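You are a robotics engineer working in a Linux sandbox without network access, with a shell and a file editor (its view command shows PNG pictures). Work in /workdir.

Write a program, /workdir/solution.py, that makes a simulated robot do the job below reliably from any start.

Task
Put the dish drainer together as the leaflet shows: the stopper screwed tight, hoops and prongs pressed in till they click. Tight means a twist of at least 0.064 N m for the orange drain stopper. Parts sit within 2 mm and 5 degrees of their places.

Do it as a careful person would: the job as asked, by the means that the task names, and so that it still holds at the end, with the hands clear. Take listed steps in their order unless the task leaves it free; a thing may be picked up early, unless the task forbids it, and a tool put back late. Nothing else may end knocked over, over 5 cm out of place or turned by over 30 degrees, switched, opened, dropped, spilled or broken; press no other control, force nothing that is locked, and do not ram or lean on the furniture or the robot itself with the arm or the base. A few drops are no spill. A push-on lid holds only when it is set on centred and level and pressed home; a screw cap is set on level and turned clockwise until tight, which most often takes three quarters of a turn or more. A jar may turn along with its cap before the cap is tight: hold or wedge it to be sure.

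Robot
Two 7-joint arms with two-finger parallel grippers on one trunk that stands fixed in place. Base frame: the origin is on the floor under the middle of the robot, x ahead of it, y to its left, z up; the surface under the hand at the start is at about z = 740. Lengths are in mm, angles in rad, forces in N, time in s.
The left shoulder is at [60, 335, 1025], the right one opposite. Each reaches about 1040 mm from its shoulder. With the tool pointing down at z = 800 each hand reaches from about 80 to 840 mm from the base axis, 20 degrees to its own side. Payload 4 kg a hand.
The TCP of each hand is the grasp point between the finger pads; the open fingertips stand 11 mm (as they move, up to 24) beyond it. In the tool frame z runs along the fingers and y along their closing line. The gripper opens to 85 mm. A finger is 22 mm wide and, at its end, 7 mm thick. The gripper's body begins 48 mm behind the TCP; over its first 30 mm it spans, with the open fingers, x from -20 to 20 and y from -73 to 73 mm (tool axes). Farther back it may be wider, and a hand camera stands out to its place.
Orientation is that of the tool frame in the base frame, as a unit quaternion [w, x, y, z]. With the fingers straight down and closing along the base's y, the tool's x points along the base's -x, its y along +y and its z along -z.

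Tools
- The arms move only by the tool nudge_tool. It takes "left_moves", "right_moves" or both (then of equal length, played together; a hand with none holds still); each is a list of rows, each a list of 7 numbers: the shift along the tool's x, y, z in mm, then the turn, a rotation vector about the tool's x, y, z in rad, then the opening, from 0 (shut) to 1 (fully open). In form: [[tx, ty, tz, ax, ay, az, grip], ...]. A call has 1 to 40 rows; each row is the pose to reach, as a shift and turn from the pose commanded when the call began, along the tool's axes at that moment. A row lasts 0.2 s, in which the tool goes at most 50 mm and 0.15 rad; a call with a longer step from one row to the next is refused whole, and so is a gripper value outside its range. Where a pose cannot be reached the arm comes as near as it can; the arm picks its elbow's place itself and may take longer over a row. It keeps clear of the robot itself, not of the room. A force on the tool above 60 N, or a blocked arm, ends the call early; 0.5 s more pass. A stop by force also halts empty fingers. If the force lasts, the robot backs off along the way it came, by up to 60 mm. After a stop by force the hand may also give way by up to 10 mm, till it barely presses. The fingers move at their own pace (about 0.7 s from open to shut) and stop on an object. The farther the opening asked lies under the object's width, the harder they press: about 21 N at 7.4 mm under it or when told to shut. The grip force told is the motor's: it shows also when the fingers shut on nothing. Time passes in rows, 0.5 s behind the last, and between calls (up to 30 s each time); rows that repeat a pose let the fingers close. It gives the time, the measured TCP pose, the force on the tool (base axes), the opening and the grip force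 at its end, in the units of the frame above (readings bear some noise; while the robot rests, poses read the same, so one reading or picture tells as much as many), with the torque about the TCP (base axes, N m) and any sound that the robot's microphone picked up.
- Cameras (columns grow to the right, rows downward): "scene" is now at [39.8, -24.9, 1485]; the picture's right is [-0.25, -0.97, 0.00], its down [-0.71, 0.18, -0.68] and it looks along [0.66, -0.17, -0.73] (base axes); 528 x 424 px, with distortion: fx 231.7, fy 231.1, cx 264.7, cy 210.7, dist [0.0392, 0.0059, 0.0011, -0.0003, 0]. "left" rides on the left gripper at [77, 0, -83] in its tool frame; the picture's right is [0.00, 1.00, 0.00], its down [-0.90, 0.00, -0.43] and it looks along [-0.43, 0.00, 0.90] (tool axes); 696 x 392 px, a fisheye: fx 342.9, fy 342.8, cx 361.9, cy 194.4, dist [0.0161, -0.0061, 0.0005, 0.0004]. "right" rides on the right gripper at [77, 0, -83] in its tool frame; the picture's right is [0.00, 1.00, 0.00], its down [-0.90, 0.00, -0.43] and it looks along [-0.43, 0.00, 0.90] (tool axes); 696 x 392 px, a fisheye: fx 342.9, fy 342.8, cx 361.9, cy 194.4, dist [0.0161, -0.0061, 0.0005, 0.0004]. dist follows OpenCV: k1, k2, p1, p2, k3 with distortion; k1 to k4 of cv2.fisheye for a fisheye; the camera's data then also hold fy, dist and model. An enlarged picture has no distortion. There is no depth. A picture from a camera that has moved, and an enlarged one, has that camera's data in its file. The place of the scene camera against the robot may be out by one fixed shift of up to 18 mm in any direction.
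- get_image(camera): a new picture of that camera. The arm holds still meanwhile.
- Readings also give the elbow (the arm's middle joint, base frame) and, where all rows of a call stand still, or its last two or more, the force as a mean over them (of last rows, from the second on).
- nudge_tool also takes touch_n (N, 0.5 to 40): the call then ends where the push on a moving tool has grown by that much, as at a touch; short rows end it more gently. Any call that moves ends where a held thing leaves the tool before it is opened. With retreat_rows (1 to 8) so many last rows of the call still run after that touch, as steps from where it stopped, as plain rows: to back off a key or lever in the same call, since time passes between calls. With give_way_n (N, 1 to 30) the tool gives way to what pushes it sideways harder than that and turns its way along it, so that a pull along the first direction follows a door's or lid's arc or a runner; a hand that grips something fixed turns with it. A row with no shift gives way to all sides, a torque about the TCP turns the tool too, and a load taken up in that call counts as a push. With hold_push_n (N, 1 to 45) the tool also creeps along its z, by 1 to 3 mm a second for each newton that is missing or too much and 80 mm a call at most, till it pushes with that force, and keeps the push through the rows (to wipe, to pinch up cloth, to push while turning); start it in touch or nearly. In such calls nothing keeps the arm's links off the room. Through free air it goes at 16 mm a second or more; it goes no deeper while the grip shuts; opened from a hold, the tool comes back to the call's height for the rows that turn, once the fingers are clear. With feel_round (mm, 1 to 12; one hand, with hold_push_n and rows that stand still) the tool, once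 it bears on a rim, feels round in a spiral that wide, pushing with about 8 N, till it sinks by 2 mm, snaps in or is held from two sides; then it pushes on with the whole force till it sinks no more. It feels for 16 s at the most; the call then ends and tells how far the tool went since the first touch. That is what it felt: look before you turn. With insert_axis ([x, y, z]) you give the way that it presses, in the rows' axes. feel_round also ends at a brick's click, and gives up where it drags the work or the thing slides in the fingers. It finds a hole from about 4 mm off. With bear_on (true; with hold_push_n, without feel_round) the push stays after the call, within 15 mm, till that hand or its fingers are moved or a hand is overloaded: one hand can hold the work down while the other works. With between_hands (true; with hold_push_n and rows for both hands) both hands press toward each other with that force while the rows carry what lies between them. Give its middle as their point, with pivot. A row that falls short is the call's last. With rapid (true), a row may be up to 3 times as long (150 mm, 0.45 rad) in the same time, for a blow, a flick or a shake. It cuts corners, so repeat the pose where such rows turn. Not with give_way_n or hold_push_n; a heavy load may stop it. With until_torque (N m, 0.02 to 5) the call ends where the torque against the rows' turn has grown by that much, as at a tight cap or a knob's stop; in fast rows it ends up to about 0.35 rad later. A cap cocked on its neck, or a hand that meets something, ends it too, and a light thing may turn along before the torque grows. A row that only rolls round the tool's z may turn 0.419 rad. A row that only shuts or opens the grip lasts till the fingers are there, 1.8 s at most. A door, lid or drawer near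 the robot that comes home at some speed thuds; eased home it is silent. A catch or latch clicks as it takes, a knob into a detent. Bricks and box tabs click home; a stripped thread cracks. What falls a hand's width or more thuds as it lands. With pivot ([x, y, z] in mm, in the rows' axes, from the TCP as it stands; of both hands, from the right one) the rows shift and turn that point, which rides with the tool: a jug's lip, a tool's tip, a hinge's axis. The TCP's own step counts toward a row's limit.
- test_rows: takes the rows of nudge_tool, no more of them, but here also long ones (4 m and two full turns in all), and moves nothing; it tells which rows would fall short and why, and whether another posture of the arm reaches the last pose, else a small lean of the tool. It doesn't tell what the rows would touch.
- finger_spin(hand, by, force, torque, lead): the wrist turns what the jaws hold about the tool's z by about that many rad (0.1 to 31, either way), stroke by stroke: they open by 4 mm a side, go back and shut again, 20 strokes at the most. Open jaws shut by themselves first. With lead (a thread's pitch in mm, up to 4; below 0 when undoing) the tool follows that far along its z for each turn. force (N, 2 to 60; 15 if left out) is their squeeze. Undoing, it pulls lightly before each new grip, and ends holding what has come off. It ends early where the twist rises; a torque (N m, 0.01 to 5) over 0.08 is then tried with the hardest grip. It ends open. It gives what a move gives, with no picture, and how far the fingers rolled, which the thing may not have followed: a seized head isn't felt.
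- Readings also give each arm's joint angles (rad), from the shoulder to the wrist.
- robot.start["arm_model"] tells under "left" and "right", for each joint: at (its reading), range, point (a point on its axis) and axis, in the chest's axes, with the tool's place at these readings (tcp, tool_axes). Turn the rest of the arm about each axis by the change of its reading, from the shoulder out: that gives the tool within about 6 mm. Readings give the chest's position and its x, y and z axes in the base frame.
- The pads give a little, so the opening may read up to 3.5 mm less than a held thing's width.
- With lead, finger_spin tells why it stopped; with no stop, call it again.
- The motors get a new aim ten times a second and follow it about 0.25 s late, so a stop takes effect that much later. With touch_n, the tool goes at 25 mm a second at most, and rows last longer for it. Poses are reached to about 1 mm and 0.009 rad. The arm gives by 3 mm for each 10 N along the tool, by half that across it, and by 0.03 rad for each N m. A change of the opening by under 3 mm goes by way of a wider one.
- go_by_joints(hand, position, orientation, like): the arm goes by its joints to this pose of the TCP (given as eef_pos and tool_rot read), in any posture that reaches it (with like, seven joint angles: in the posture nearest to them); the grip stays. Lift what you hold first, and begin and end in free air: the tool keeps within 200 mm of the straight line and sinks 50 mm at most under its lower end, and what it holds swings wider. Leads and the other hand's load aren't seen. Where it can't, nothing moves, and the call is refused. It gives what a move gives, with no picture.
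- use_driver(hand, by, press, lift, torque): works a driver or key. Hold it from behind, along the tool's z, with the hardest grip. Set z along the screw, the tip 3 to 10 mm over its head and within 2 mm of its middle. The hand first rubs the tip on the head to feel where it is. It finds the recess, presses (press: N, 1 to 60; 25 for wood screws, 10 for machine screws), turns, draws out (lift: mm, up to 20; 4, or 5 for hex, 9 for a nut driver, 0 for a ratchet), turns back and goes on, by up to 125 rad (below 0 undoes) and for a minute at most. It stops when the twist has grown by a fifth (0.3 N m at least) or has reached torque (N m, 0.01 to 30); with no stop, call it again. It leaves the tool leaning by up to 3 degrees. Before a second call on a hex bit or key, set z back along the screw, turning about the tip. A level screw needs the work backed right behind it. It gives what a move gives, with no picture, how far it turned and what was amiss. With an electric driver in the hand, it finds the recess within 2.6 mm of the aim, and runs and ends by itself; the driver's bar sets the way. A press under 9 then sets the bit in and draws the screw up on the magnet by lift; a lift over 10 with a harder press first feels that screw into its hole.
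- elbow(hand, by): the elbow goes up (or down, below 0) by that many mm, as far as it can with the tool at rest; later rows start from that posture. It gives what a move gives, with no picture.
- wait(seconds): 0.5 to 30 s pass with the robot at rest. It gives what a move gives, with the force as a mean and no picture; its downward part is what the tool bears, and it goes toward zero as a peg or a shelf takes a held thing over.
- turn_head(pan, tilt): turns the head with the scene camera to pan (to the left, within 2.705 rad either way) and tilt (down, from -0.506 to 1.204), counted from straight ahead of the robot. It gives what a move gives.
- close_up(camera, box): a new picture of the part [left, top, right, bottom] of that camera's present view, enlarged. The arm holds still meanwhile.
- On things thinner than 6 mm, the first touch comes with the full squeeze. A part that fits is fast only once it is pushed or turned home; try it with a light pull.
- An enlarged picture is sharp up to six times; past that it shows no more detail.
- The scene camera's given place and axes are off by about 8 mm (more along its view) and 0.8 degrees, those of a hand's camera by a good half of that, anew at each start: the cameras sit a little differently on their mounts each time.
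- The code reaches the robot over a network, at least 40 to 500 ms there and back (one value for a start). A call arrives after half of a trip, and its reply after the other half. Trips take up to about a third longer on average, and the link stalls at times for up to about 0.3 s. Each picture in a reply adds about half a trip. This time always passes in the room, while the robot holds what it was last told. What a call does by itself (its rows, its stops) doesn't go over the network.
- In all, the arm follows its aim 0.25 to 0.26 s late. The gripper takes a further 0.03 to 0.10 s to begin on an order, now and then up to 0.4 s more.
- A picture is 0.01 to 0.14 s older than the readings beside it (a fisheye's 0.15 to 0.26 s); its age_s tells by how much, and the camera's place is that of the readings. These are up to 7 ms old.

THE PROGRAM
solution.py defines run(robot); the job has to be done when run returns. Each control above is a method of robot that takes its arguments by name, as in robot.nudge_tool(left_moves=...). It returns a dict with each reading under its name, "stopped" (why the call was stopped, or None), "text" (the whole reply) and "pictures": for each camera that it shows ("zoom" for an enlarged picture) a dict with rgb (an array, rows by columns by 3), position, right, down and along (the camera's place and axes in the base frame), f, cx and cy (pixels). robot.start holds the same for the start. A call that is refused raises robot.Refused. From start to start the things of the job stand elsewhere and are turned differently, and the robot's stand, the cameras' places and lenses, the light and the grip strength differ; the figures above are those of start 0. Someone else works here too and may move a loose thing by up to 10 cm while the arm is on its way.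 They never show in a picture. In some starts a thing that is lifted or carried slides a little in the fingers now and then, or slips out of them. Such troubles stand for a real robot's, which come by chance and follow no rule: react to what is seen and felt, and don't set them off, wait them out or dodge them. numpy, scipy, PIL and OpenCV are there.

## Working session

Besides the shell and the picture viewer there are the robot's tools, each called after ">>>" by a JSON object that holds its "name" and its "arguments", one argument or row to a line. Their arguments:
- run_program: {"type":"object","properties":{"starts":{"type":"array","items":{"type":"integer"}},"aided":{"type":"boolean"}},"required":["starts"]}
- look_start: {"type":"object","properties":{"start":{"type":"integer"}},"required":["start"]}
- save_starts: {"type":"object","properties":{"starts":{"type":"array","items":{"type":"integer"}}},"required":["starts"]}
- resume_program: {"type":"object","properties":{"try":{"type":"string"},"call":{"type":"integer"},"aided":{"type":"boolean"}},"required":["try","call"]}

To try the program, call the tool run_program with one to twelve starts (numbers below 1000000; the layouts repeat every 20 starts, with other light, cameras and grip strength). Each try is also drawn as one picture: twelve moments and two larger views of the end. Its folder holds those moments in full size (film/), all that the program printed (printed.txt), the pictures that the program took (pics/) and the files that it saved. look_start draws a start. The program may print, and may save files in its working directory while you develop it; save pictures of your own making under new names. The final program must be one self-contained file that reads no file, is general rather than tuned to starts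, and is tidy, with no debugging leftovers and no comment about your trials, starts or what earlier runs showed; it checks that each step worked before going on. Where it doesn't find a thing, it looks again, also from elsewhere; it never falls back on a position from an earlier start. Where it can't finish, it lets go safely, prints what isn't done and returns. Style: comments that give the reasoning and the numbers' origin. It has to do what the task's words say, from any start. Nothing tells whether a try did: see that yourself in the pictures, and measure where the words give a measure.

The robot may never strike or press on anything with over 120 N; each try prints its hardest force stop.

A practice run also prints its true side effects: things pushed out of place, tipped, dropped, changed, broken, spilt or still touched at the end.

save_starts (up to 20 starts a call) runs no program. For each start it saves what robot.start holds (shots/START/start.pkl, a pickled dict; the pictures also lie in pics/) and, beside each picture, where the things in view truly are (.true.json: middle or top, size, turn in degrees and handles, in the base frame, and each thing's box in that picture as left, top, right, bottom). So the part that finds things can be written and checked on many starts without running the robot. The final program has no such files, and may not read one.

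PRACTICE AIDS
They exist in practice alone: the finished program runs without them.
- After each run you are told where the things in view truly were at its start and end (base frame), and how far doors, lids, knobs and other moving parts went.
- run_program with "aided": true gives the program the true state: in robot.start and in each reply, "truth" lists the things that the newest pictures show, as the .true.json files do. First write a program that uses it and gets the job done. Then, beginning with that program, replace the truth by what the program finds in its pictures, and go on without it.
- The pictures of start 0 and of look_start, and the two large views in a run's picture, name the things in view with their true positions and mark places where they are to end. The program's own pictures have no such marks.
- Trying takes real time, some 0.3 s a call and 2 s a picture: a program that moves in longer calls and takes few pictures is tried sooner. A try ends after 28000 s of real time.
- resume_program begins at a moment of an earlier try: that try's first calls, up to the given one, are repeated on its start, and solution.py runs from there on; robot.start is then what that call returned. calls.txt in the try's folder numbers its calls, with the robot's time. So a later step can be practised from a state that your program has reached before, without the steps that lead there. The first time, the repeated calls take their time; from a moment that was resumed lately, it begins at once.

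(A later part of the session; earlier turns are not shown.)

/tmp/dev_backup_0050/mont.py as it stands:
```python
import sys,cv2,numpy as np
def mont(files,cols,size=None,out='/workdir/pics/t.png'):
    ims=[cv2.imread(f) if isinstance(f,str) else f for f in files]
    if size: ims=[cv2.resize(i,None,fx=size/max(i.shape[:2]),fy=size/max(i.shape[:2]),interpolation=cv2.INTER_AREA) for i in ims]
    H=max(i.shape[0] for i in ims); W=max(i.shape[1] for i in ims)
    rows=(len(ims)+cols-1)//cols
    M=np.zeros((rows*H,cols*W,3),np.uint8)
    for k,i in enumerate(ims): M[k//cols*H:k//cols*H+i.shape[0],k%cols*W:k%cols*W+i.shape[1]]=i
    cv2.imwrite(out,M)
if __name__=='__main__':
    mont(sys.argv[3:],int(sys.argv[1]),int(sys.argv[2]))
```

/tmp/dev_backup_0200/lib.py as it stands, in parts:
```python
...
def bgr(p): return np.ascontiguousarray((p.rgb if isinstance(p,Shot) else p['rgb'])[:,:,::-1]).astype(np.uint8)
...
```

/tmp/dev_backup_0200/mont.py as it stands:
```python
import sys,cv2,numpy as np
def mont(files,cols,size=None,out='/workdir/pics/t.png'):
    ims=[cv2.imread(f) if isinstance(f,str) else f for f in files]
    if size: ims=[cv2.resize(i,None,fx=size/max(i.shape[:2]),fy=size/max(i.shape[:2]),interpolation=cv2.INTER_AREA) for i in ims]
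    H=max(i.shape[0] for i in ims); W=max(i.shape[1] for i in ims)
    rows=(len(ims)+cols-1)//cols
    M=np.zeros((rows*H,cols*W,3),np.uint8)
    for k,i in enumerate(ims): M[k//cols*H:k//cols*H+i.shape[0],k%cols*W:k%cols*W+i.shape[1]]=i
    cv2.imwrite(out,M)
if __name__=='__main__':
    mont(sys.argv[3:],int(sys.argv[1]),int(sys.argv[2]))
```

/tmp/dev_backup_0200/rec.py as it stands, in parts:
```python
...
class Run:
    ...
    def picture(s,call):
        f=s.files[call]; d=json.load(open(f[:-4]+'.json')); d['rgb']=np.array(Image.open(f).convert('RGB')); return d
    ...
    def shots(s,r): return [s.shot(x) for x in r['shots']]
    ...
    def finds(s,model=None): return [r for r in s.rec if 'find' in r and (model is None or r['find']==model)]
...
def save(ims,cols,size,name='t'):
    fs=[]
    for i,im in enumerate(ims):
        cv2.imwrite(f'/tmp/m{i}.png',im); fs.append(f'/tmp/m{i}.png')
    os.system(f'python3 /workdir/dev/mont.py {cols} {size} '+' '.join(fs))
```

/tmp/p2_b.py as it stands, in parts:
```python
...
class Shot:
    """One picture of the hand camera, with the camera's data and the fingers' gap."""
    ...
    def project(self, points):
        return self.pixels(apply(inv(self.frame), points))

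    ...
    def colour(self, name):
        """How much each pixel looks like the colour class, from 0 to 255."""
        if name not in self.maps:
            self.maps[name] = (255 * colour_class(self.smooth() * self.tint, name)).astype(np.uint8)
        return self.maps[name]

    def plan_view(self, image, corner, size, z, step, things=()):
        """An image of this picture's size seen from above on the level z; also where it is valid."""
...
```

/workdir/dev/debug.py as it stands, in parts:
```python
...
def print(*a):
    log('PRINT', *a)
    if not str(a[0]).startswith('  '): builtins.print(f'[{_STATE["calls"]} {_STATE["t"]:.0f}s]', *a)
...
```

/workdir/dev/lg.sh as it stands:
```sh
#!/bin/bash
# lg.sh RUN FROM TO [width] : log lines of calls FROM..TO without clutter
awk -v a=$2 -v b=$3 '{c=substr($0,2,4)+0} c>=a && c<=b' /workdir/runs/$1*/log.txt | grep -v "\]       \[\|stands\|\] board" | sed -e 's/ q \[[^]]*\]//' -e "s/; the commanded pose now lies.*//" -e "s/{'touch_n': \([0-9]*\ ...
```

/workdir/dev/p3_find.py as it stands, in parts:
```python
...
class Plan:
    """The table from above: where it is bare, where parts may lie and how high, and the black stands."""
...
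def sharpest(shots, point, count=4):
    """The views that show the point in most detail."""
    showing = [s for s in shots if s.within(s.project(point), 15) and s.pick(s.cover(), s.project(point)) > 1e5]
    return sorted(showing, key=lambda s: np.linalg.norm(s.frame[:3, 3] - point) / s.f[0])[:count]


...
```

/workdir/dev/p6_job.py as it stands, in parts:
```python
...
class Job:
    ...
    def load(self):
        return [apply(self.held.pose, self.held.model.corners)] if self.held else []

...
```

>>> {"name": "run_program", "arguments": {
  "starts": [221,223,224,225,228,232,233,234]
}}

```text
start 221: the program ran to its end; ended at 874 s after 523 calls; force stops 0; side effects: none; picture: runs/022_start221/film.png
truly, at the start (base frame, mm): teal drainer base middle [587.0, -243.0, 751.0], turned 83.0 degrees; white cutlery holder middle [368.0, -366.0, 776.0], turned -65.0 degrees; orange cutlery divider middle [429.0, -488.0, 793.0], turned -91.0 degrees; white plate hoop middle [544.0, 236.0, 791.0], turned -86.0 degrees; white plate hoop middle [547.0, 195.0, 791.0], turned -86.0 degrees; white plate hoop middle [550.0, 153.0, 791.0], turned -86.0 degrees; white plate hoop middle [553.0, 111.0, 791.0], turned -86.0 degrees; white plate hoop middle [556.0, 69.0, 791.0], turned -86.0 degrees; white plate hoop middle [559.0, 27.0, 791.0], turned -86.0 degrees; orange glass prong middle [451.0, 215.0, 797.0], turned 94.0 degrees; orange glass prong middle [455.0, 155.0, 797.0], turned 94.0 degrees; orange glass prong middle [459.0, 95.0, 797.0], turned 94.0 degrees; orange glass prong middle [463.0, 35.0, 797.0], turned 94.0 degrees; orange drain stopper middle [618.0, -460.0, 754.0], turned 31.0 degrees; hoop board middle [517.0, 129.0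, 750.0], turned -86.0 degrees; dish cloth middle [466.0, 444.0, 740.0], its own corners [[338.0, 574.0, 741.0], [334.0, 325.0, 741.0], [587.0, 318.0, 741.0], [591.0, 568.0, 741.0]], 100% lying open
truly, at the end (base frame, mm): teal drainer base middle [585.0, -252.0, 751.0], turned 82.0 degrees; white cutlery holder middle [634.0, -150.0, 781.0], turned 82.0 degrees; orange cutlery divider middle [634.0, -150.0, 792.0], turned -98.0 degrees; white plate hoop middle [620.0, -252.0, 787.0], turned -98.0 degrees; white plate hoop middle [617.0, -278.0, 787.0], turned -98.0 degrees; white plate hoop middle [614.0, -304.0, 787.0], turned -98.0 degrees; white plate hoop middle [610.0, -329.0, 787.0], turned -98.0 degrees; white plate hoop middle [607.0, -355.0, 787.0], turned -98.0 degrees; white plate hoop middle [603.0, -381.0, 787.0], turned -98.0 degrees; orange glass prong middle [535.0, -134.0, 793.0], turned 97.0 degrees; orange glass prong middle [525.0, -207.0, 793.0], turned 98.0 degrees; orange glass prong middle [516.0, -281.0, 793.0], turned 97.0 degrees; orange glass prong middle [506.0, -354.0, 793.0], turned 83.0 degrees; orange drain stopper middle [635.0, -216.0, 760.0], turned 38.0 degrees; dish drainer leaflet middle [857.0, -287.0, 873.0], turned -85.0 degrees; hoop board middle [517.0, 131.0, 750.0], turned -86.0 degrees
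[523 874s] The dish drainer is put together.

start 223: the program ran to its end; ended at 978 s after 530 calls; force stops 0; side effects: none; picture: runs/022_start223/film.png
truly, at the start (base frame, mm): teal drainer base middle [391.0, -167.0, 751.0], turned 86.0 degrees; white cutlery holder middle [517.0, -391.0, 785.0], turned 72.0 degrees; orange cutlery divider middle [379.0, -424.0, 793.0], turned -88.0 degrees; white plate hoop middle [447.0, 266.0, 791.0], turned -76.0 degrees; white plate hoop middle [456.0, 226.0, 791.0], turned -76.0 degrees; white plate hoop middle [466.0, 185.0, 791.0], turned -76.0 degrees; white plate hoop middle [476.0, 144.0, 791.0], turned -76.0 degrees; white plate hoop middle [486.0, 103.0, 791.0], turned -76.0 degrees; white plate hoop middle [496.0, 62.0, 791.0], turned -76.0 degrees; orange glass prong middle [358.0, 230.0, 797.0], turned 104.0 degrees; orange glass prong middle [372.0, 171.0, 797.0], turned 104.0 degrees; orange glass prong middle [386.0, 113.0, 797.0], turned 104.0 degrees; orange glass prong middle [400.0, 55.0, 797.0], turned 104.0 degrees; orange drain stopper middle [411.0, -423.0, 763.0], turned 82.0 degrees; hoop board middle [437.0, 156.0, 750.0], turned -76.0 degrees; dish cloth middle [416.0, 494.0, 740.0], its own corners [[288.0, 624.0, 741.0], [284.0, 375.0, 741.0], [537.0, 368.0, 741.0], [541.0, 618.0, 741.0]], 100% lying open
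truly, at the end (base frame, mm): teal drainer base middle [388.0, -165.0, 751.0], turned 88.0 degrees; white cutlery holder middle [427.0, -59.0, 781.0], turned 87.0 degrees; orange cutlery divider middle [427.0, -58.0, 792.0], turned -93.0 degrees; white plate hoop middle [423.0, -161.0, 787.0], turned 88.0 degrees; white plate hoop middle [422.0, -187.0, 787.0], turned -92.0 degrees; white plate hoop middle [421.0, -213.0, 787.0], turned -92.0 degrees; white plate hoop middle [420.0, -239.0, 787.0], turned -92.0 degrees; white plate hoop middle [418.0, -265.0, 787.0], turned -92.0 degrees; white plate hoop middle [417.0, -291.0, 787.0], turned -92.0 degrees; orange glass prong middle [327.0, -51.0, 793.0], turned 103.0 degrees; orange glass prong middle [324.0, -125.0, 793.0], turned 103.0 degrees; orange glass prong middle [321.0, -199.0, 793.0], turned 118.0 degrees; orange glass prong middle [318.0, -273.0, 793.0], turned -33.0 degrees; orange drain stopper middle [434.0, -124.0, 760.0], turned 103.0 degrees; hoop board middle [438.0, 156.0, 750.0], turned -76.0 degrees; dish cloth middle [416.0, 494.0, 740.0], its own corners [[288.0, 624.0, 741.0], [284.0, 375.0, 741.0], [537.0, 368.0, 741.0], [541.0, 618.0, 741.0]], 100% lying open
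[530 978s] The dish drainer is put together.

start 224: the program ran to its end; ended at 4473 s after 2834 calls; force stops 0; side effects: none; picture: runs/022_start224/film.png
truly, at the start (base frame, mm): teal drainer base middle [671.0, -226.0, 751.0], turned 89.0 degrees; white cutlery holder middle [731.0, -507.0, 785.0], turned 15.0 degrees; orange cutlery divider middle [670.0, -484.0, 793.0], turned -85.0 degrees; white plate hoop middle [731.0, 214.0, 791.0], turned -81.0 degrees; white plate hoop middle [737.0, 172.0, 791.0], turned -81.0 degrees; white plate hoop middle [744.0, 131.0, 791.0], turned -81.0 degrees; white plate hoop middle [750.0, 89.0, 791.0], turned -81.0 degrees; white plate hoop middle [757.0, 48.0, 791.0], turned -81.0 degrees; white plate hoop middle [763.0, 6.0, 791.0], turned -81.0 degrees; orange glass prong middle [639.0, 184.0, 797.0], turned 99.0 degrees; orange glass prong middle [649.0, 125.0, 797.0], turned 99.0 degrees; orange glass prong middle [658.0, 65.0, 797.0], turned 99.0 degrees; orange glass prong middle [667.0, 6.0, 797.0], turned 99.0 degrees; orange drain stopper middle [596.0, -476.0, 754.0], turned -75.0 degrees; hoop board middle [712.0, 104.0, 750.0], turned -81.0 degrees; dish cloth middle [666.0, 444.0, 740.0], its own corners [[539.0, 574.0, 741.0], [534.0, 325.0, 741.0], [787.0, 318.0, 741.0], [791.0, 567.0, 741.0]], 100% lying open
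truly, at the end (base frame, mm): teal drainer base middle [680.0, -221.0, 751.0], turned 87.0 degrees; white cutlery holder middle [731.0, -507.0, 785.0], turned 15.0 degrees; orange cutlery divider middle [670.0, -484.0, 793.0], turned -85.0 degrees; white plate hoop middle [708.0, -348.0, 787.0], turned 87.0 degrees; white plate hoop middle [711.0, -296.0, 787.0], turned -93.0 degrees; white plate hoop middle [710.0, -322.0, 787.0], turned -93.0 degrees; white plate hoop middle [750.0, 89.0, 791.0], turned -81.0 degrees; white plate hoop middle [756.0, 48.0, 791.0], turned -81.0 degrees; white plate hoop middle [763.0, 6.0, 791.0], turned -81.0 degrees; orange glass prong middle [621.0, -107.0, 793.0], turned 103.0 degrees; orange glass prong middle [617.0, -180.0, 793.0], turned 99.0 degrees; orange glass prong middle [613.0, -254.0, 793.0], turned 94.0 degrees; orange glass prong middle [609.0, -328.0, 793.0], turned 92.0 degrees; orange drain stopper middle [727.0, -180.0, 760.0], turned -45.0 degrees; fittings board middle [733.0, -514.0, 754.0], turned -85.0 degrees
[65 93s] Looking again: no stopper is seen where it can be gripped.
[125 233s] Looking again: no stopper is seen where it can be gripped.
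[191 348s] Looking again: no stopper is seen where it can be gripped.
[295 509s] Looking again: no stopper is seen where it can be gripped.
[402 678s] Looking again: no stopper is seen where it can be gripped.
[506 840s] Looking again: no stopper is seen where it can be gripped.
[599 954s] Looking again: no stopper is seen where it can be gripped.
[694 1132s] Looking again: no stopper is seen where it can be gripped.
[790 1276s] Looking again: no stopper is seen where it can be gripped.
[894 1434s] Looking again: no stopper is seen where it can be gripped.
[982 1539s] Looking again: no stopper is seen where it can be gripped.
[1082 1723s] Looking again: no stopper is seen where it can be gripped.
[1422 2289s] Looking again: no hoop is seen where it can be gripped.
[1522 2455s] Looking again: no hoop is seen where it can be gripped.
[1575 2522s] Looking again: no hoop is seen where it can be gripped.
[1634 2618s] Looking again: no hoop is seen where it can be gripped.
[1723 2750s] Looking again: no hoop is seen where it can be gripped.
[1811 2884s] Looking again: no hoop is seen where it can be gripped.
[1898 3020s] Looking again: no hoop is seen where it can be gripped.
[1985 3155s] Looking again: no hoop is seen where it can be gripped.
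[2079 3301s] Looking again: no hoop is seen where it can be gripped.
[2171 3441s] Looking again: no hoop is seen where it can be gripped.
[2274 3632s] Looking again: no hoop is seen where it can be gripped.
[2366 3747s] Looking again: no hoop is seen where it can be gripped.
[2458 3880s] Looking again: no hoop is seen where it can be gripped.
[2551 4018s] Looking again: no hoop is seen where it can be gripped.
[2639 4149s] Looking again: no hoop is seen where it can be gripped.
[2742 4334s] Looking again: no hoop is seen where it can be gripped.
[2833 4441s] Looking again: no hoop is seen where it can be gripped.
[2834 4473s] Not done: hoop, hoop, hoop, holder, divider.

start 225: the program ran to its end; ended at 1052 s after 513 calls; force stops 0; side effects: none; picture: runs/022_start225/film.png
truly, at the start (base frame, mm): teal drainer base middle [409.0, -186.0, 751.0], turned 179.0 degrees; white cutlery holder middle [408.0, -478.0, 785.0], turned -128.0 degrees; orange cutlery divider middle [333.0, -387.0, 793.0], turned -98.0 degrees; white plate hoop middle [427.0, 263.0, 791.0], turned -83.0 degrees; white plate hoop middle [431.0, 221.0, 791.0], turned -83.0 degrees; white plate hoop middle [436.0, 180.0, 791.0], turned -83.0 degrees; white plate hoop middle [441.0, 138.0, 791.0], turned -83.0 degrees; white plate hoop middle [446.0, 96.0, 791.0], turned -83.0 degrees; white plate hoop middle [451.0, 54.0, 791.0], turned -83.0 degrees; orange glass prong middle [334.0, 237.0, 797.0], turned 97.0 degrees; orange glass prong middle [341.0, 178.0, 797.0], turned 97.0 degrees; orange glass prong middle [348.0, 118.0, 797.0], turned 97.0 degrees; orange glass prong middle [354.0, 59.0, 797.0], turned 97.0 degrees; orange drain stopper middle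 [386.0, -327.0, 753.0], turned -15.0 degrees; dish drainer leaflet middle [783.0, -235.0, 873.0], turned -96.0 degrees; hoop board middle [404.0, 155.0, 750.0], turned -83.0 degrees
truly, at the end (base frame, mm): teal drainer base middle [398.0, -191.0, 751.0], turned -179.0 degrees; white cutlery holder middle [288.0, -157.0, 781.0], turned 1.0 degrees; orange cutlery divider middle [288.0, -157.0, 792.0], turned 1.0 degrees; white plate hoop middle [392.0, -156.0, 787.0], turned -180.0 degrees; white plate hoop middle [418.0, -156.0, 787.0], turned 1.0 degrees; white plate hoop middle [444.0, -155.0, 787.0], turned 1.0 degrees; white plate hoop middle [470.0, -155.0, 787.0], turned 1.0 degrees; white plate hoop middle [496.0, -154.0, 787.0], turned 1.0 degrees; white plate hoop middle [522.0, -154.0, 787.0], turned 1.0 degrees; orange glass prong middle [287.0, -257.0, 793.0], turned -29.0 degrees; orange glass prong middle [361.0, -256.0, 793.0], turned 92.0 degrees; orange glass prong middle [435.0, -255.0, 793.0], turned 92.0 degrees; orange glass prong middle [509.0, -254.0, 793.0], turned 92.0 degrees; orange drain stopper middle [354.0, -147.0, 760.0], turned 11.0 degrees; dish cloth middle [366.0, 494.0, 740.0], its own corners [[239.0, 624.0, 741.0], [234.0, 375.0, 741.0], [487.0, 368.0, 741.0], [491.0, 617.0, 741.0]], 100% lying open; hoop board middle [404.0, 154.0, 750.0], turned -83.0 degrees
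[513 1052s] The dish drainer is put together.

start 228: the program ran to its end; ended at 880 s after 512 calls; force stops 0; side effects: none; picture: runs/022_start228/film.png
truly, at the start (base frame, mm): teal drainer base middle [475.0, -277.0, 751.0], turned -19.0 degrees; white cutlery holder middle [519.0, -607.0, 782.0], turned 81.0 degrees; orange cutlery divider middle [330.0, -538.0, 793.0], turned -83.0 degrees; white plate hoop middle [441.0, 187.0, 791.0], turned -94.0 degrees; white plate hoop middle [438.0, 145.0, 791.0], turned -94.0 degrees; white plate hoop middle [436.0, 104.0, 791.0], turned -94.0 degrees; white plate hoop middle [433.0, 62.0, 791.0], turned -94.0 degrees; white plate hoop middle [430.0, 20.0, 791.0], turned -94.0 degrees; white plate hoop middle [428.0, -22.0, 791.0], turned -94.0 degrees; orange glass prong middle [345.0, 178.0, 797.0], turned 86.0 degrees; orange glass prong middle [341.0, 119.0, 797.0], turned 86.0 degrees; orange glass prong middle [338.0, 59.0, 797.0], turned 86.0 degrees; orange glass prong middle [334.0, -1.0, 797.0], turned 86.0 degrees; orange drain stopper middle [251.0, -444.0, 754.0], turned 14.0 degrees; hoop board middle [399.0, 85.0, 750.0], turned -94.0 degrees; dish drainer leaflet middle [781.0, -279.0, 873.0], turned -88.0 degrees
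truly, at the end (base frame, mm): teal drainer base middle [478.0, -284.0, 751.0], turned -23.0 degrees; white cutlery holder middle [564.0, -358.0, 781.0], turned 158.0 degrees; orange cutlery divider middle [564.0, -358.0, 792.0], turned 158.0 degrees; white plate hoop middle [469.0, -318.0, 787.0], turned -23.0 degrees; white plate hoop middle [445.0, -308.0, 787.0], turned -23.0 degrees; white plate hoop middle [421.0, -298.0, 787.0], turned -23.0 degrees; white plate hoop middle [397.0, -288.0, 787.0], turned -22.0 degrees; white plate hoop middle [373.0, -278.0, 787.0], turned -22.0 degrees; white plate hoop middle [349.0, -268.0, 787.0], turned 158.0 degrees; orange glass prong middle [605.0, -266.0, 793.0], turned 82.0 degrees; orange glass prong middle [537.0, -238.0, 793.0], turned 82.0 degrees; orange glass prong middle [469.0, -209.0, 793.0], turned 82.0 degrees; orange glass prong middle [400.0, -181.0, 793.0], turned 82.0 degrees; orange drain stopper middle [500.0, -342.0, 760.0], turned 35.0 degrees; dish drainer leaflet middle [781.0, -279.0, 873.0], turned -88.0 degrees; fittings board middle [393.0, -566.0, 754.0], turned -83.0 degrees
[512 880s] The dish drainer is put together.

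start 232: the program ran to its end; ended at 887 s after 493 calls; force stops 0; side effects: none; picture: runs/022_start232/film.png
truly, at the start (base frame, mm): teal drainer base middle [465.0, -210.0, 751.0], turned -81.0 degrees; white cutlery holder middle [382.0, -500.0, 785.0], turned 3.0 degrees; orange cutlery divider middle [327.0, -517.0, 793.0], turned -74.0 degrees; white plate hoop middle [444.0, 211.0, 791.0], turned -100.0 degrees; white plate hoop middle [437.0, 169.0, 791.0], turned -100.0 degrees; white plate hoop middle [429.0, 128.0, 791.0], turned -100.0 degrees; white plate hoop middle [422.0, 87.0, 791.0], turned -100.0 degrees; white plate hoop middle [414.0, 45.0, 791.0], turned -100.0 degrees; white plate hoop middle [407.0, 4.0, 791.0], turned -100.0 degrees; orange glass prong middle [348.0, 213.0, 797.0], turned 80.0 degrees; orange glass prong middle [337.0, 154.0, 797.0], turned 80.0 degrees; orange glass prong middle [327.0, 95.0, 797.0], turned 80.0 degrees; orange glass prong middle [316.0, 36.0, 797.0], turned 80.0 degrees; orange drain stopper middle [501.0, -508.0, 752.0], turned -107.0 degrees; dish drainer leaflet middle [764.0, -82.0, 873.0], turned -80.0 degrees; hoop board middle [391.0, 114.0, 750.0], turned -100.0 degrees
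truly, at the end (base frame, mm): teal drainer base middle [466.0, -202.0, 751.0], turned -81.0 degrees; white cutlery holder middle [449.0, -314.0, 781.0], turned 99.0 degrees; orange cutlery divider middle [448.0, -315.0, 792.0], turned -81.0 degrees; white plate hoop middle [433.0, -212.0, 787.0], turned -81.0 degrees; white plate hoop middle [428.0, -186.0, 787.0], turned -81.0 degrees; white plate hoop middle [424.0, -161.0, 787.0], turned -81.0 degrees; white plate hoop middle [420.0, -135.0, 787.0], turned -81.0 degrees; white plate hoop middle [416.0, -109.0, 787.0], turned -81.0 degrees; white plate hoop middle [412.0, -84.0, 787.0], turned 99.0 degrees; orange glass prong middle [548.0, -301.0, 793.0], turned 83.0 degrees; orange glass prong middle [536.0, -228.0, 793.0], turned 83.0 degrees; orange glass prong middle [525.0, -155.0, 793.0], turned 83.0 degrees; orange glass prong middle [513.0, -82.0, 793.0], turned 84.0 degrees; orange drain stopper middle [429.0, -251.0, 760.0], turned -52.0 degrees; fittings board middle [394.0, -534.0, 754.0], turned -74.0 degrees; dish cloth middle [366.0, 444.0, 740.0], its own corners [[238.0, 574.0, 741.0], [234.0, 325.0, 741.0], [487.0, 318.0, 741.0], [491.0, 568.0, 741.0]], 100% lying open
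[493 887s] The dish drainer is put together.

start 233: the program ran to its end; ended at 900 s after 546 calls; force stops 0; side effects: none; picture: runs/022_start233/film.png
truly, at the start (base frame, mm): teal drainer base middle [435.0, -204.0, 751.0], turned 91.0 degrees; white cutlery holder middle [246.0, -485.0, 776.0], turned 175.0 degrees; orange cutlery divider middle [354.0, -544.0, 793.0], turned -60.0 degrees; white plate hoop middle [443.0, 224.0, 791.0], turned -94.0 degrees; white plate hoop middle [440.0, 182.0, 791.0], turned -94.0 degrees; white plate hoop middle [437.0, 140.0, 791.0], turned -94.0 degrees; white plate hoop middle [434.0, 98.0, 791.0], turned -94.0 degrees; white plate hoop middle [431.0, 57.0, 791.0], turned -94.0 degrees; white plate hoop middle [429.0, 15.0, 791.0], turned -94.0 degrees; orange glass prong middle [347.0, 216.0, 797.0], turned 86.0 degrees; orange glass prong middle [343.0, 156.0, 797.0], turned 86.0 degrees; orange glass prong middle [339.0, 96.0, 797.0], turned 86.0 degrees; orange glass prong middle [335.0, 36.0, 797.0], turned 86.0 degrees; orange drain stopper middle [488.0, -392.0, 754.0], turned -137.0 degrees; orange t-shirt middle [661.0, 429.0, 775.0], its own corners (two of the hem, then the upper outer ends) [[633.0, 395.0, 746.0], [644.0, 453.0, 745.0], [629.0, 515.0, 745.0], [698.0, 381.0, 745.0]], the middle of its top edge [677.0, 486.0, 766.0], 20% lying open; blue washing tub middle [650.0, 430.0, 775.0], turned -90.0 degrees
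truly, at the end (base frame, mm): teal drainer base middle [428.0, -210.0, 751.0], turned 92.0 degrees; white cutlery holder middle [460.0, -101.0, 781.0], turned -89.0 degrees; orange cutlery divider middle [460.0, -101.0, 792.0], turned -89.0 degrees; white plate hoop middle [462.0, -204.0, 787.0], turned -88.0 degrees; white plate hoop middle [463.0, -230.0, 787.0], turned -88.0 degrees; white plate hoop middle [464.0, -256.0, 787.0], turned -88.0 degrees; white plate hoop middle [465.0, -282.0, 787.0], turned -88.0 degrees; white plate hoop middle [465.0, -308.0, 787.0], turned -88.0 degrees; white plate hoop middle [466.0, -334.0, 787.0], turned -88.0 degrees; orange glass prong middle [359.0, -101.0, 793.0], turned 102.0 degrees; orange glass prong middle [361.0, -175.0, 793.0], turned 91.0 degrees; orange glass prong middle [364.0, -249.0, 793.0], turned 91.0 degrees; orange glass prong middle [366.0, -323.0, 793.0], turned 19.0 degrees; orange drain stopper middle [471.0, -166.0, 760.0], turned -126.0 degrees; hoop board middle [400.0, 121.0, 750.0], turned -94.0 degrees; dish cloth middle [366.0, 444.0, 740.0], its own corners [[238.0, 574.0, 741.0], [234.0, 325.0, 741.0], [487.0, 318.0, 741.0], [491.0, 568.0, 741.0]], 100% lying open
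[546 900s] The dish drainer is put together.

start 234: the program ran to its end; ended at 903 s after 532 calls; force stops 0; side effects: none; picture: runs/022_start234/film.png
truly, at the start (base frame, mm): teal drainer base middle [500.0, -334.0, 751.0], turned -158.0 degrees; white cutlery holder middle [468.0, -632.0, 785.0], turned 17.0 degrees; orange cutlery divider middle [409.0, -559.0, 793.0], turned -102.0 degrees; white plate hoop middle [496.0, 136.0, 791.0], turned -93.0 degrees; white plate hoop middle [494.0, 94.0, 791.0], turned -93.0 degrees; white plate hoop middle [492.0, 52.0, 791.0], turned -93.0 degrees; white plate hoop middle [490.0, 11.0, 791.0], turned -93.0 degrees; white plate hoop middle [488.0, -31.0, 791.0], turned -93.0 degrees; white plate hoop middle [486.0, -73.0, 791.0], turned -93.0 degrees; orange glass prong middle [401.0, 126.0, 797.0], turned 87.0 degrees; orange glass prong middle [398.0, 66.0, 797.0], turned 87.0 degrees; orange glass prong middle [394.0, 6.0, 797.0], turned 87.0 degrees; orange glass prong middle [391.0, -54.0, 797.0], turned 87.0 degrees; orange drain stopper middle [290.0, -438.0, 754.0], turned -150.0 degrees; hoop board middle [456.0, 33.0, 750.0], turned -93.0 degrees; dish cloth middle [416.0, 344.0, 740.0], its own corners [[288.0, 474.0, 741.0], [284.0, 225.0, 741.0], [537.0, 218.0, 741.0], [541.0, 468.0, 741.0]], 100% lying open
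truly, at the end (base frame, mm): teal drainer base middle [494.0, -324.0, 751.0], turned -159.0 degrees; white cutlery holder middle [381.0, -330.0, 781.0], turned 22.0 degrees; orange cutlery divider middle [381.0, -331.0, 792.0], turned 22.0 degrees; white plate hoop middle [476.0, -293.0, 787.0], turned -158.0 degrees; white plate hoop middle [501.0, -283.0, 787.0], turned -159.0 degrees; white plate hoop middle [525.0, -274.0, 787.0], turned -158.0 degrees; white plate hoop middle [549.0, -265.0, 787.0], turned -159.0 degrees; white plate hoop middle [573.0, -255.0, 787.0], turned -159.0 degrees; white plate hoop middle [597.0, -246.0, 787.0], turned -158.0 degrees; orange glass prong middle [414.0, -425.0, 793.0], turned 82.0 degrees; orange glass prong middle [483.0, -398.0, 793.0], turned 81.0 degrees; orange glass prong middle [552.0, -371.0, 793.0], turned 82.0 degrees; orange glass prong middle [621.0, -344.0, 793.0], turned 81.0 degrees; orange drain stopper middle [437.0, -298.0, 760.0], turned -143.0 degrees; fittings board middle [461.0, -605.0, 754.0], turned -101.0 degrees
[532 903s] The dish drainer is put together.
```

```bash
cd /workdir/dev; export OMP_NUM_THREADS=1 OPENBLAS_NUM_THREADS=1; grep "calibrate" ../runs/022_start224/log.txt | cut -c1-200; ./lg.sh 022_start224 0 200 | cut -c1-130 | grep "find \|stands\|board\|PRINT\|== study" | head -40; python3 - <<'E'
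from rec import *
R=Run('022_start224')
r=R.finds()[0]; S=R.shots(r); print(S[0].tint,[s.call for s in S])
base=[x['base'] for x in R.rec if 'base' in x][0]
P=Plan(S,base)
f=lambda m:np.dstack([(np.clip(m,0,1)*255).astype(np.uint8)]*3)[::-1,::-1]
save([bgr(S[5]),bgr(S[6]),f(P.wood),f(P.open*1.0)],2,480)
E
```

```text
[  27   43.0] calibrate [ 0.9 -3.5 -4.1] [-0.0063  0.0055  0.0033] [672.3, -226.1, 751.7] tilt 0.0 yaw 88.6 [0.99 0.94 0.97 0.95 0.98] 
[ 65 93.3] find holder 1 of 1 pics [59, 62, 65] 9.3s rss 304
[ 65 93.3] find stopper 0 of 1 pics [59, 62, 65] 8.5s rss 304
[ 65 93.3] find prong 4 of 4 pics [59, 62, 65] 5.1s rss 304
[ 65 93.3] find divider 1 of 1 pics [59, 62, 65] 7.5s rss 304
[ 65 93.3] find hoop 5 of 6 pics [59, 62, 65] 9.9s rss 304
[ 65 93.3] PRINT Looking again: no stopper is seen where it can be gripped.
[ 116 187.3] find holder 1 of 1 pics [110, 113, 116] 8.4s rss 304
[ 116 187.3] find stopper 1 of 1 pics [110, 113, 116] 7.6s rss 307
[ 116 187.3] find prong 3 of 4 pics [110, 113, 116] 4.9s rss 307
[ 116 187.3] find divider 1 of 1 pics [110, 113, 116] 7.6s rss 307
[ 116 187.3] find hoop 2 of 6 pics [110, 113, 116] 12.4s rss 307
[ 116 187.3] == study stopper
[ 125 233.3] find stopper 0 of 1 pics [119, 122, 125] 2.6s rss 307
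[ 125 233.3] PRINT Looking again: no stopper is seen where it can be gripped.
[ 182 304.1] find holder 1 of 1 pics [174, 177, 182] 8.5s rss 307
[ 182 304.1] find stopper 1 of 1 pics [174, 177, 182] 8.0s rss 307
[ 182 304.1] find prong 3 of 4 pics [174, 177, 182] 4.9s rss 307
[ 182 304.1] find divider 1 of 1 pics [174, 177, 182] 6.5s rss 307
[ 182 304.1] find hoop 2 of 6 pics [174, 177, 182] 10.3s rss 307
[ 182 304.1] == study stopper
[ 191 347.9] find stopper 0 of 1 pics [185, 188, 191] 2.8s rss 307
[ 191 347.9] PRINT Looking again: no stopper is seen where it can be gripped.
[1.         0.93848928 0.88457109] [15, 18, 21, 24, 27, 30, 33, 36, 39, 42, 45, 48, 51, 56, 59, 62, 65]
```

View /workdir/pics/t.png

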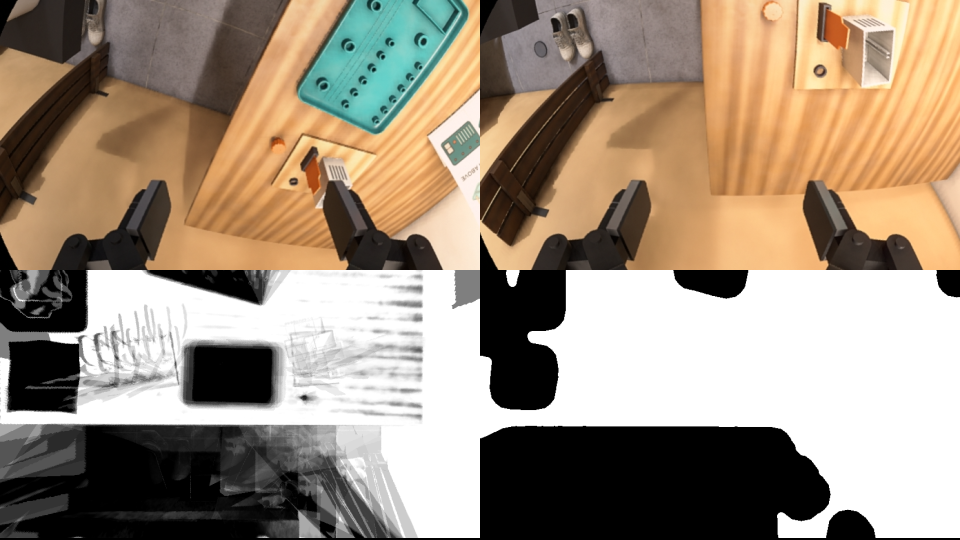

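```bash
cd /workdir/dev; export OMP_NUM_THREADS=1 OPENBLAS_NUM_THREADS=1; grep -c "board" ../runs/022_start224/log.txt; python3 - <<'E'
from rec import *
R=Run('022_start224')
r=R.finds()[0]; S=R.shots(r)
base=[x['base'] for x in R.rec if 'base' in x][0]
P=Plan(S,base)
f=lambda m:np.dstack([(np.clip(m,0,1)*255).astype(np.uint8)]*3)[::-1,::-1]
c=np.array([596,-476,754.]); ims=[]
for s in sharpest(S,c,5):
    u,v=s.project(c).astype(int); im=np.pad(bgr(s),((60,60),(60,60),(0,0)))[v:v+120,u:u+120]
    m=np.pad(s.colour('orange'),60)[v:v+120,u:u+120]
    ims+=[np.vstack([im,np.dstack([m]*3)])]
a=cv2.resize(np.hstack(ims),None,fx=1.6,fy=1.6)
c=np.array([712,104,760.]); ims=[]
for s in sharpest(S,c,3):
    u,v=s.project(c).astype(int); im=np.pad(bgr(s),((160,160),(160,160),(0,0)))[v:v+320,u:u+320]
    ims+=[im]
b=np.hstack(ims)
st=f(P.stands)[:300]; st=np.pad(st,((0,0),(0,960-st.shape[1]),(0,0)))
cv2.imwrite('/workdir/pics/t.png',np.vstack([a,b,st]))
print(P.stands.max())
E
```

```text
37
0.9743004408255768
```

View /workdir/pics/t.png

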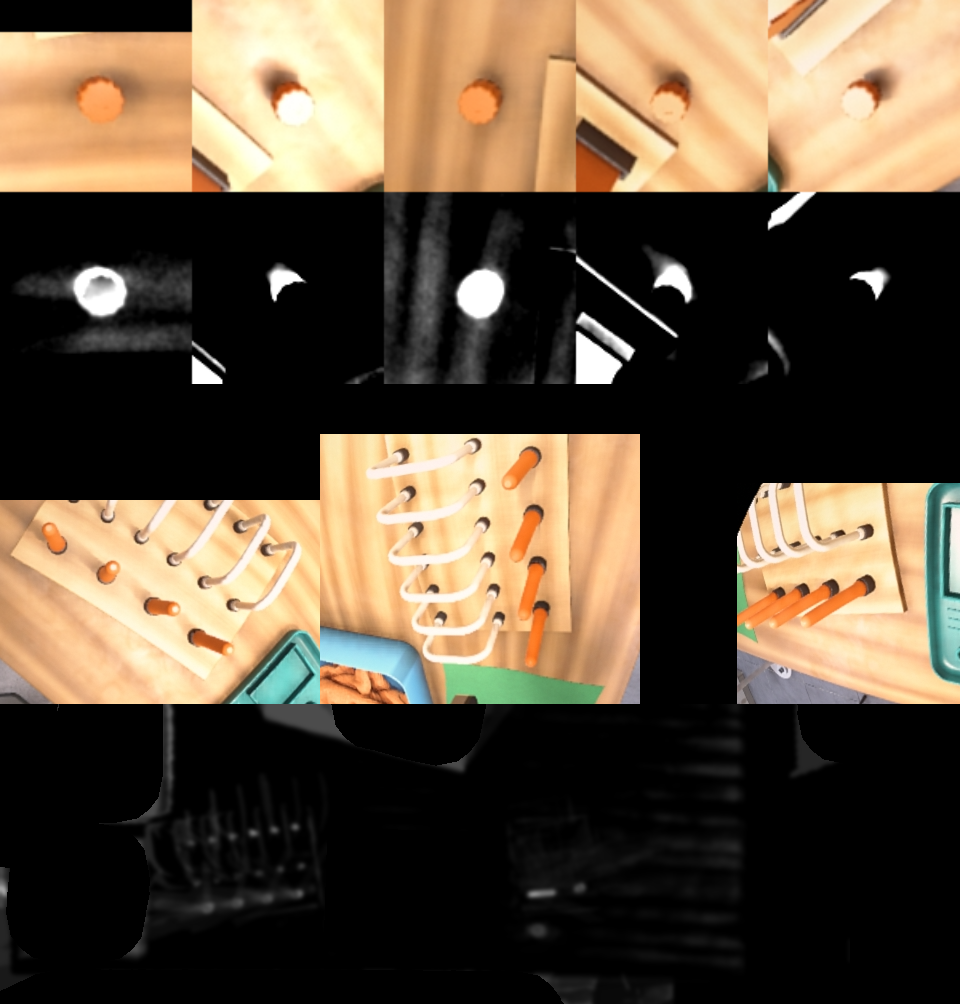

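```bash
cd /workdir/dev; export OMP_NUM_THREADS=1 OPENBLAS_NUM_THREADS=1; cat > t76.py <<'E'
from rec import *
for n in ('022_start224','021_start88','021_start84','022_start221','022_start228','022_start233','021_start87'):
    R=Run(n); out={0:[],1:[]}
    for c in list(R.files)[:90]:
        p=R.picture(c); s=Shot(p,85); z=s.fisheye is None
        g=s.rgb.astype(float); lum=g@[.299,.587,.114]
        im,ok=s.plan_view(s.rgb,(560 if '4' in n[-1] else 300,-700),(300,900),740,6.0)
        out[int(z)].append((lum.mean(),np.median(lum),((lum/255)**2.2).mean()**(1/2.2)*255,(im[ok][:,0]>=250).mean() if ok.sum()>30 else np.nan,s.width,s.height))
    for z in (0,1):
        a=np.array(out[z]); print(n,'zoom' if z else 'whole',len(a),'mean %.0f±%.0f median %.0f±%.0f lin %.0f±%.0f'%tuple(np.c_[a.mean(0),a.std(0)][:3].ravel()),'burnt %.2f max %.2f'%(np.nanmean(a[:,3]),np.nanmax(a[:,3])),a[-1,4:])
E
python3 t76.py
```

```text
022_start224 whole 79 mean 152±13 median 164±14 lin 166±12 burnt 0.32 max 0.84 [696. 392.]
022_start224 zoom 11 mean 153±7 median 164±9 lin 161±6 burnt 0.08 max 0.14 [696. 696.]
021_start88 whole 55 mean 144±12 median 160±15 lin 158±12 burnt 0.20 max 0.48 [696. 392.]
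021_start88 zoom 35 mean 119±17 median 129±20 lin 128±15 burnt 0.01 max 0.05 [696. 696.]
021_start84 whole 52 mean 131±11 median 142±10 lin 143±10 burnt 0.02 max 0.10 [696. 392.]
021_start84 zoom 38 mean 102±13 median 107±17 lin 108±12 burnt 0.00 max 0.01 [696. 696.]
022_start221 whole 47 mean 132±11 median 140±13 lin 145±11 burnt 0.02 max 0.18 [696. 392.]
022_start221 zoom 43 mean 113±20 median 120±24 lin 122±19 burnt 0.00 max 0.02 [696. 696.]
022_start228 whole 47 mean 119±11 median 129±10 lin 132±11 burnt 0.01 max 0.03 [696. 392.]
022_start228 zoom 43 mean 110±17 median 118±20 lin 118±16 burnt 0.00 max 0.04 [696. 696.]
022_start233 whole 47 mean 105±10 median 114±10 lin 116±10 burnt 0.00 max 0.00 [696. 392.]
022_start233 zoom 43 mean 91±16 median 98±19 lin 100±15 burnt 0.00 max 0.00 [696. 696.]
021_start87 whole 59 mean 126±12 median 137±14 lin 140±12 burnt 0.05 max 0.24 [696. 392.]
021_start87 zoom 31 mean 104±17 median 108±19 lin 111±15 burnt 0.00 max 0.05 [696. 696.]
```

>>> {"name": "save_starts", "arguments": {
  "starts": [1004,1024,1044,1064,1084,1104,1124,1144,1164,1184,1204,1224,1244,1264,1284,1304,1324,1344,1364,1384]
}}

```text
shots/1004: start.pkl, pics/000_scene.true.json, pics/000_right.true.json, pics/000_left.true.json
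shots/1024: start.pkl, pics/000_scene.true.json, pics/000_right.true.json, pics/000_left.true.json
shots/1044: start.pkl, pics/000_scene.true.json, pics/000_right.true.json, pics/000_left.true.json
shots/1064: start.pkl, pics/000_scene.true.json, pics/000_right.true.json, pics/000_left.true.json
shots/1084: start.pkl, pics/000_scene.true.json, pics/000_right.true.json, pics/000_left.true.json
shots/1104: start.pkl, pics/000_scene.true.json, pics/000_right.true.json, pics/000_left.true.json
shots/1124: start.pkl, pics/000_scene.true.json, pics/000_right.true.json, pics/000_left.true.json
shots/1144: start.pkl, pics/000_scene.true.json, pics/000_right.true.json, pics/000_left.true.json
shots/1164: start.pkl, pics/000_scene.true.json, pics/000_right.true.json, pics/000_left.true.json
shots/1184: start.pkl, pics/000_scene.true.json, pics/000_right.true.json, pics/000_left.true.json
shots/1204: start.pkl, pics/000_scene.true.json, pics/000_right.true.json, pics/000_left.true.json
shots/1224: start.pkl, pics/000_scene.true.json, pics/000_right.true.json, pics/000_left.true.json
shots/1244: start.pkl, pics/000_scene.true.json, pics/000_right.true.json, pics/000_left.true.json
shots/1264: start.pkl, pics/000_scene.true.json, pics/000_right.true.json, pics/000_left.true.json
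shots/1284: start.pkl, pics/000_scene.true.json, pics/000_right.true.json, pics/000_left.true.json
shots/1304: start.pkl, pics/000_scene.true.json, pics/000_right.true.json, pics/000_left.true.json
shots/1324: start.pkl, pics/000_scene.true.json, pics/000_right.true.json, pics/000_left.true.json
shots/1344: start.pkl, pics/000_scene.true.json, pics/000_right.true.json, pics/000_left.true.json
shots/1364: start.pkl, pics/000_scene.true.json, pics/000_right.true.json, pics/000_left.true.json
shots/1384: start.pkl, pics/000_scene.true.json, pics/000_right.true.json, pics/000_left.true.json
```

```bash
cd /workdir/dev; export OMP_NUM_THREADS=1 OPENBLAS_NUM_THREADS=1; ls ../shots | wc -l; cat > t77.py <<'E'
from rec import *
rows=[]
def stats(p):
    s=Shot(p,85); g=s.rgb.astype(float); lum=g@[.299,.587,.114]
    im,ok=s.plan_view(s.rgb,(580,-700),(250,500),740,6.0)
    w=im[ok].astype(float); w=w[(w[:,0]>w[:,1])&(w[:,1]>w[:,2])]
    m=np.median((w+4)/(w[:,:1]+4),0)
    return lum.mean(),(w[:,0]>=250).mean(),m[1],m[2]
for d in sorted(glob.glob('/workdir/shots/*')):
    n=int(os.path.basename(d))
    if n%20==4: rows.append((n,*stats(pickle.load(open(d+'/start.pkl','rb'))['pictures']['right'])))
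for n in ('022_start224','021_start84'):
    f=f'/workdir/runs/{n}/pics/000_right'
    if os.path.exists(f+'.png'):
        d=json.load(open(f+'.json')); d['rgb']=np.array(Image.open(f+'.png').convert('RGB')); rows.append((int(n[9:]),*stats(d)))
for r in sorted(rows,key=lambda r:r[1]): print(r[0],'%.0f %.2f %.2f %.2f'%r[1:],end=' | ')
E
python3 t77.py; ls ../runs/022_start224/pics | head -4
```

```text
40
1284 104 0.00 0.74 0.47 | 1204 118 0.00 0.75 0.47 | 1064 118 0.00 0.78 0.53 | 1324 122 0.00 0.70 0.43 | 1024 123 0.00 0.75 0.46 | 1304 126 0.00 0.80 0.55 | 1184 132 0.03 0.72 0.46 | 1164 134 0.00 0.76 0.54 | 4 139 0.02 0.74 0.46 | 84 141 0.02 0.78 0.52 | 1224 143 0.03 0.78 0.51 | 1364 143 0.02 0.76 0.50 | 1004 145 0.10 0.75 0.49 | 1044 147 0.07 0.75 0.49 | 1104 148 0.01 0.77 0.54 | 1244 150 0.13 0.76 0.49 | 1084 151 0.06 0.77 0.50 | 1384 151 0.08 0.71 0.44 | 1124 151 0.01 0.72 0.46 | 1264 152 0.43 0.73 0.47 | 1144 155 0.01 0.79 0.52 | 1344 160 0.56 0.76 0.52 | 224 168 0.52 0.78 0.53 | 000_left.json
000_left.png
000_right.json
000_right.png
```

>>> {"name": "save_starts", "arguments": {
  "starts": [2000,2001,2002,2003,2005,2006,2007,2008,2009,2010,2011,2012,2013,2014,2015,2016,2017,2018,2019,2020]
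}}

```text
shots/2000: start.pkl, pics/000_scene.true.json, pics/000_right.true.json, pics/000_left.true.json
shots/2001: start.pkl, pics/000_scene.true.json, pics/000_right.true.json, pics/000_left.true.json
shots/2002: start.pkl, pics/000_scene.true.json, pics/000_right.true.json, pics/000_left.true.json
shots/2003: start.pkl, pics/000_scene.true.json, pics/000_right.true.json, pics/000_left.true.json
shots/2005: start.pkl, pics/000_scene.true.json, pics/000_right.true.json, pics/000_left.true.json
shots/2006: start.pkl, pics/000_scene.true.json, pics/000_right.true.json, pics/000_left.true.json
shots/2007: start.pkl, pics/000_scene.true.json, pics/000_right.true.json, pics/000_left.true.json
shots/2008: start.pkl, pics/000_scene.true.json, pics/000_right.true.json, pics/000_left.true.json
shots/2009: start.pkl, pics/000_scene.true.json, pics/000_right.true.json, pics/000_left.true.json
shots/2010: start.pkl, pics/000_scene.true.json, pics/000_right.true.json, pics/000_left.true.json
shots/2011: start.pkl, pics/000_scene.true.json, pics/000_right.true.json, pics/000_left.true.json
shots/2012: start.pkl, pics/000_scene.true.json, pics/000_right.true.json, pics/000_left.true.json
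shots/2013: start.pkl, pics/000_scene.true.json, pics/000_right.true.json, pics/000_left.true.json
shots/2014: start.pkl, pics/000_scene.true.json, pics/000_right.true.json, pics/000_left.true.json
shots/2015: start.pkl, pics/000_scene.true.json, pics/000_right.true.json, pics/000_left.true.json
shots/2016: start.pkl, pics/000_scene.true.json, pics/000_right.true.json, pics/000_left.true.json
shots/2017: start.pkl, pics/000_scene.true.json, pics/000_right.true.json, pics/000_left.true.json
shots/2018: start.pkl, pics/000_scene.true.json, pics/000_right.true.json, pics/000_left.true.json
shots/2019: start.pkl, pics/000_scene.true.json, pics/000_right.true.json, pics/000_left.true.json
shots/2020: start.pkl, pics/000_scene.true.json, pics/000_right.true.json, pics/000_left.true.json
```

>>> {"name": "save_starts", "arguments": {
  "starts": [2021,2022,2023,2025,2026,2027,2028,2029,2030,2031,2032,2033,2034,2035,2036,2037,2038,2039,2040,2041]
}}

```text
shots/2021: start.pkl, pics/000_scene.true.json, pics/000_right.true.json, pics/000_left.true.json
shots/2022: start.pkl, pics/000_scene.true.json, pics/000_right.true.json, pics/000_left.true.json
shots/2023: start.pkl, pics/000_scene.true.json, pics/000_right.true.json, pics/000_left.true.json
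shots/2025: start.pkl, pics/000_scene.true.json, pics/000_right.true.json, pics/000_left.true.json
shots/2026: start.pkl, pics/000_scene.true.json, pics/000_right.true.json, pics/000_left.true.json
shots/2027: start.pkl, pics/000_scene.true.json, pics/000_right.true.json, pics/000_left.true.json
shots/2028: start.pkl, pics/000_scene.true.json, pics/000_right.true.json, pics/000_left.true.json
shots/2029: start.pkl, pics/000_scene.true.json, pics/000_right.true.json, pics/000_left.true.json
shots/2030: start.pkl, pics/000_scene.true.json, pics/000_right.true.json, pics/000_left.true.json
shots/2031: start.pkl, pics/000_scene.true.json, pics/000_right.true.json, pics/000_left.true.json
shots/2032: start.pkl, pics/000_scene.true.json, pics/000_right.true.json, pics/000_left.true.json
shots/2033: start.pkl, pics/000_scene.true.json, pics/000_right.true.json, pics/000_left.true.json
shots/2034: start.pkl, pics/000_scene.true.json, pics/000_right.true.json, pics/000_left.true.json
shots/2035: start.pkl, pics/000_scene.true.json, pics/000_right.true.json, pics/000_left.true.json
shots/2036: start.pkl, pics/000_scene.true.json, pics/000_right.true.json, pics/000_left.true.json
shots/2037: start.pkl, pics/000_scene.true.json, pics/000_right.true.json, pics/000_left.true.json
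shots/2038: start.pkl, pics/000_scene.true.json, pics/000_right.true.json, pics/000_left.true.json
shots/2039: start.pkl, pics/000_scene.true.json, pics/000_right.true.json, pics/000_left.true.json
shots/2040: start.pkl, pics/000_scene.true.json, pics/000_right.true.json, pics/000_left.true.json
shots/2041: start.pkl, pics/000_scene.true.json, pics/000_right.true.json, pics/000_left.true.json
```

```bash
cd /workdir/dev; cat mode_survey.py
```

```text
def _work(self):
    left = read_pose(self.arm.reply, 'left')
    self.arm.call('nudge_tool', left_moves=rows_through(left, [pose(left[:3, :3], LEFT_PARK)], 1.0))
    self.survey(wide=False)
    _STATE['rec'].append(dict(base=self.scene.base))
Job.work = _work
def _find_parts(*a): return []
```

```bash
cd /workdir/dev; export OMP_NUM_THREADS=1 OPENBLAS_NUM_THREADS=1; cat > t77.py <<'E'
from rec import *
rows=[]
def stats(p):
    s=Shot(p,85); g=s.rgb.astype(float); lum=g@[.299,.587,.114]
    im,ok=s.plan_view(s.rgb,(300,-700),(500,700),740,6.0)
    w=im[ok].astype(float); w=w[(w[:,0]>w[:,1]+10)&(w[:,1]>w[:,2]+10)]
    m=np.median((w+4)/(w[:,:1]+4),0)
    return lum.mean(),(w[:,0]>=250).mean(),m[1],m[2]
for d in sorted(glob.glob('/workdir/shots/*')):
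    n=int(os.path.basename(d))
    if n>=2000: rows.append((n,*stats(pickle.load(open(d+'/start.pkl','rb'))['pictures']['right'])))
for n in ('022_start224','021_start88'):
    f=f'/workdir/runs/{n}/pics/000_right'
    d=json.load(open(f+'.json')); d['rgb']=np.array(Image.open(f+'.png').convert('RGB')); rows.append((int(n[9:]),*stats(d)))
for r in sorted(rows,key=lambda r:r[1]): print(r[0],'%.0f %.2f %.2f %.2f'%r[1:],end=' | ')
E
python3 t77.py
```

```text
2038 109 0.00 0.75 0.50 | 2001 116 0.00 0.75 0.48 | 2025 118 0.00 0.73 0.47 | 2006 118 0.00 0.75 0.52 | 2029 119 0.00 0.76 0.50 | 2019 127 0.00 0.80 0.58 | 2026 128 0.00 0.75 0.48 | 2009 129 0.00 0.76 0.54 | 2017 130 0.00 0.75 0.47 | 2005 134 0.00 0.75 0.48 | 2037 134 0.00 0.75 0.47 | 2016 135 0.00 0.78 0.52 | 2015 136 0.00 0.73 0.48 | 2039 136 0.00 0.76 0.52 | 2040 136 0.00 0.80 0.58 | 2035 138 0.00 0.73 0.45 | 2013 140 0.00 0.76 0.48 | 2012 140 0.00 0.74 0.48 | 2018 141 0.00 0.76 0.51 | 2010 142 0.00 0.78 0.53 | 2032 142 0.00 0.76 0.48 | 2033 143 0.01 0.74 0.48 | 2041 143 0.01 0.76 0.48 | 2031 143 0.03 0.72 0.48 | 2008 144 0.00 0.78 0.51 | 2030 147 0.00 0.78 0.52 | 2007 148 0.01 0.76 0.49 | 2034 149 0.00 0.78 0.51 | 2011 149 0.00 0.76 0.50 | 2022 151 0.06 0.75 0.47 | 2028 152 0.02 0.77 0.53 | 2023 156 0.00 0.77 0.52 | 2014 156 0.12 0.78 0.53 | 2027 158 0.05 0.73 0.45 | 2036 158 0.17 0.75 0.49 | 2021 163 0.16 0.77 0.54 | 2002 165 0.12 0.77 0.52 | 2000 166 0.19 0.77 0.55 | 88 166 0.23 0.72 0.47 | 2020 166 0.44 0.79 0.56 | 224 168 0.43 0.76 0.52 | 2003 169 0.00 0.77 0.52 | 
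```

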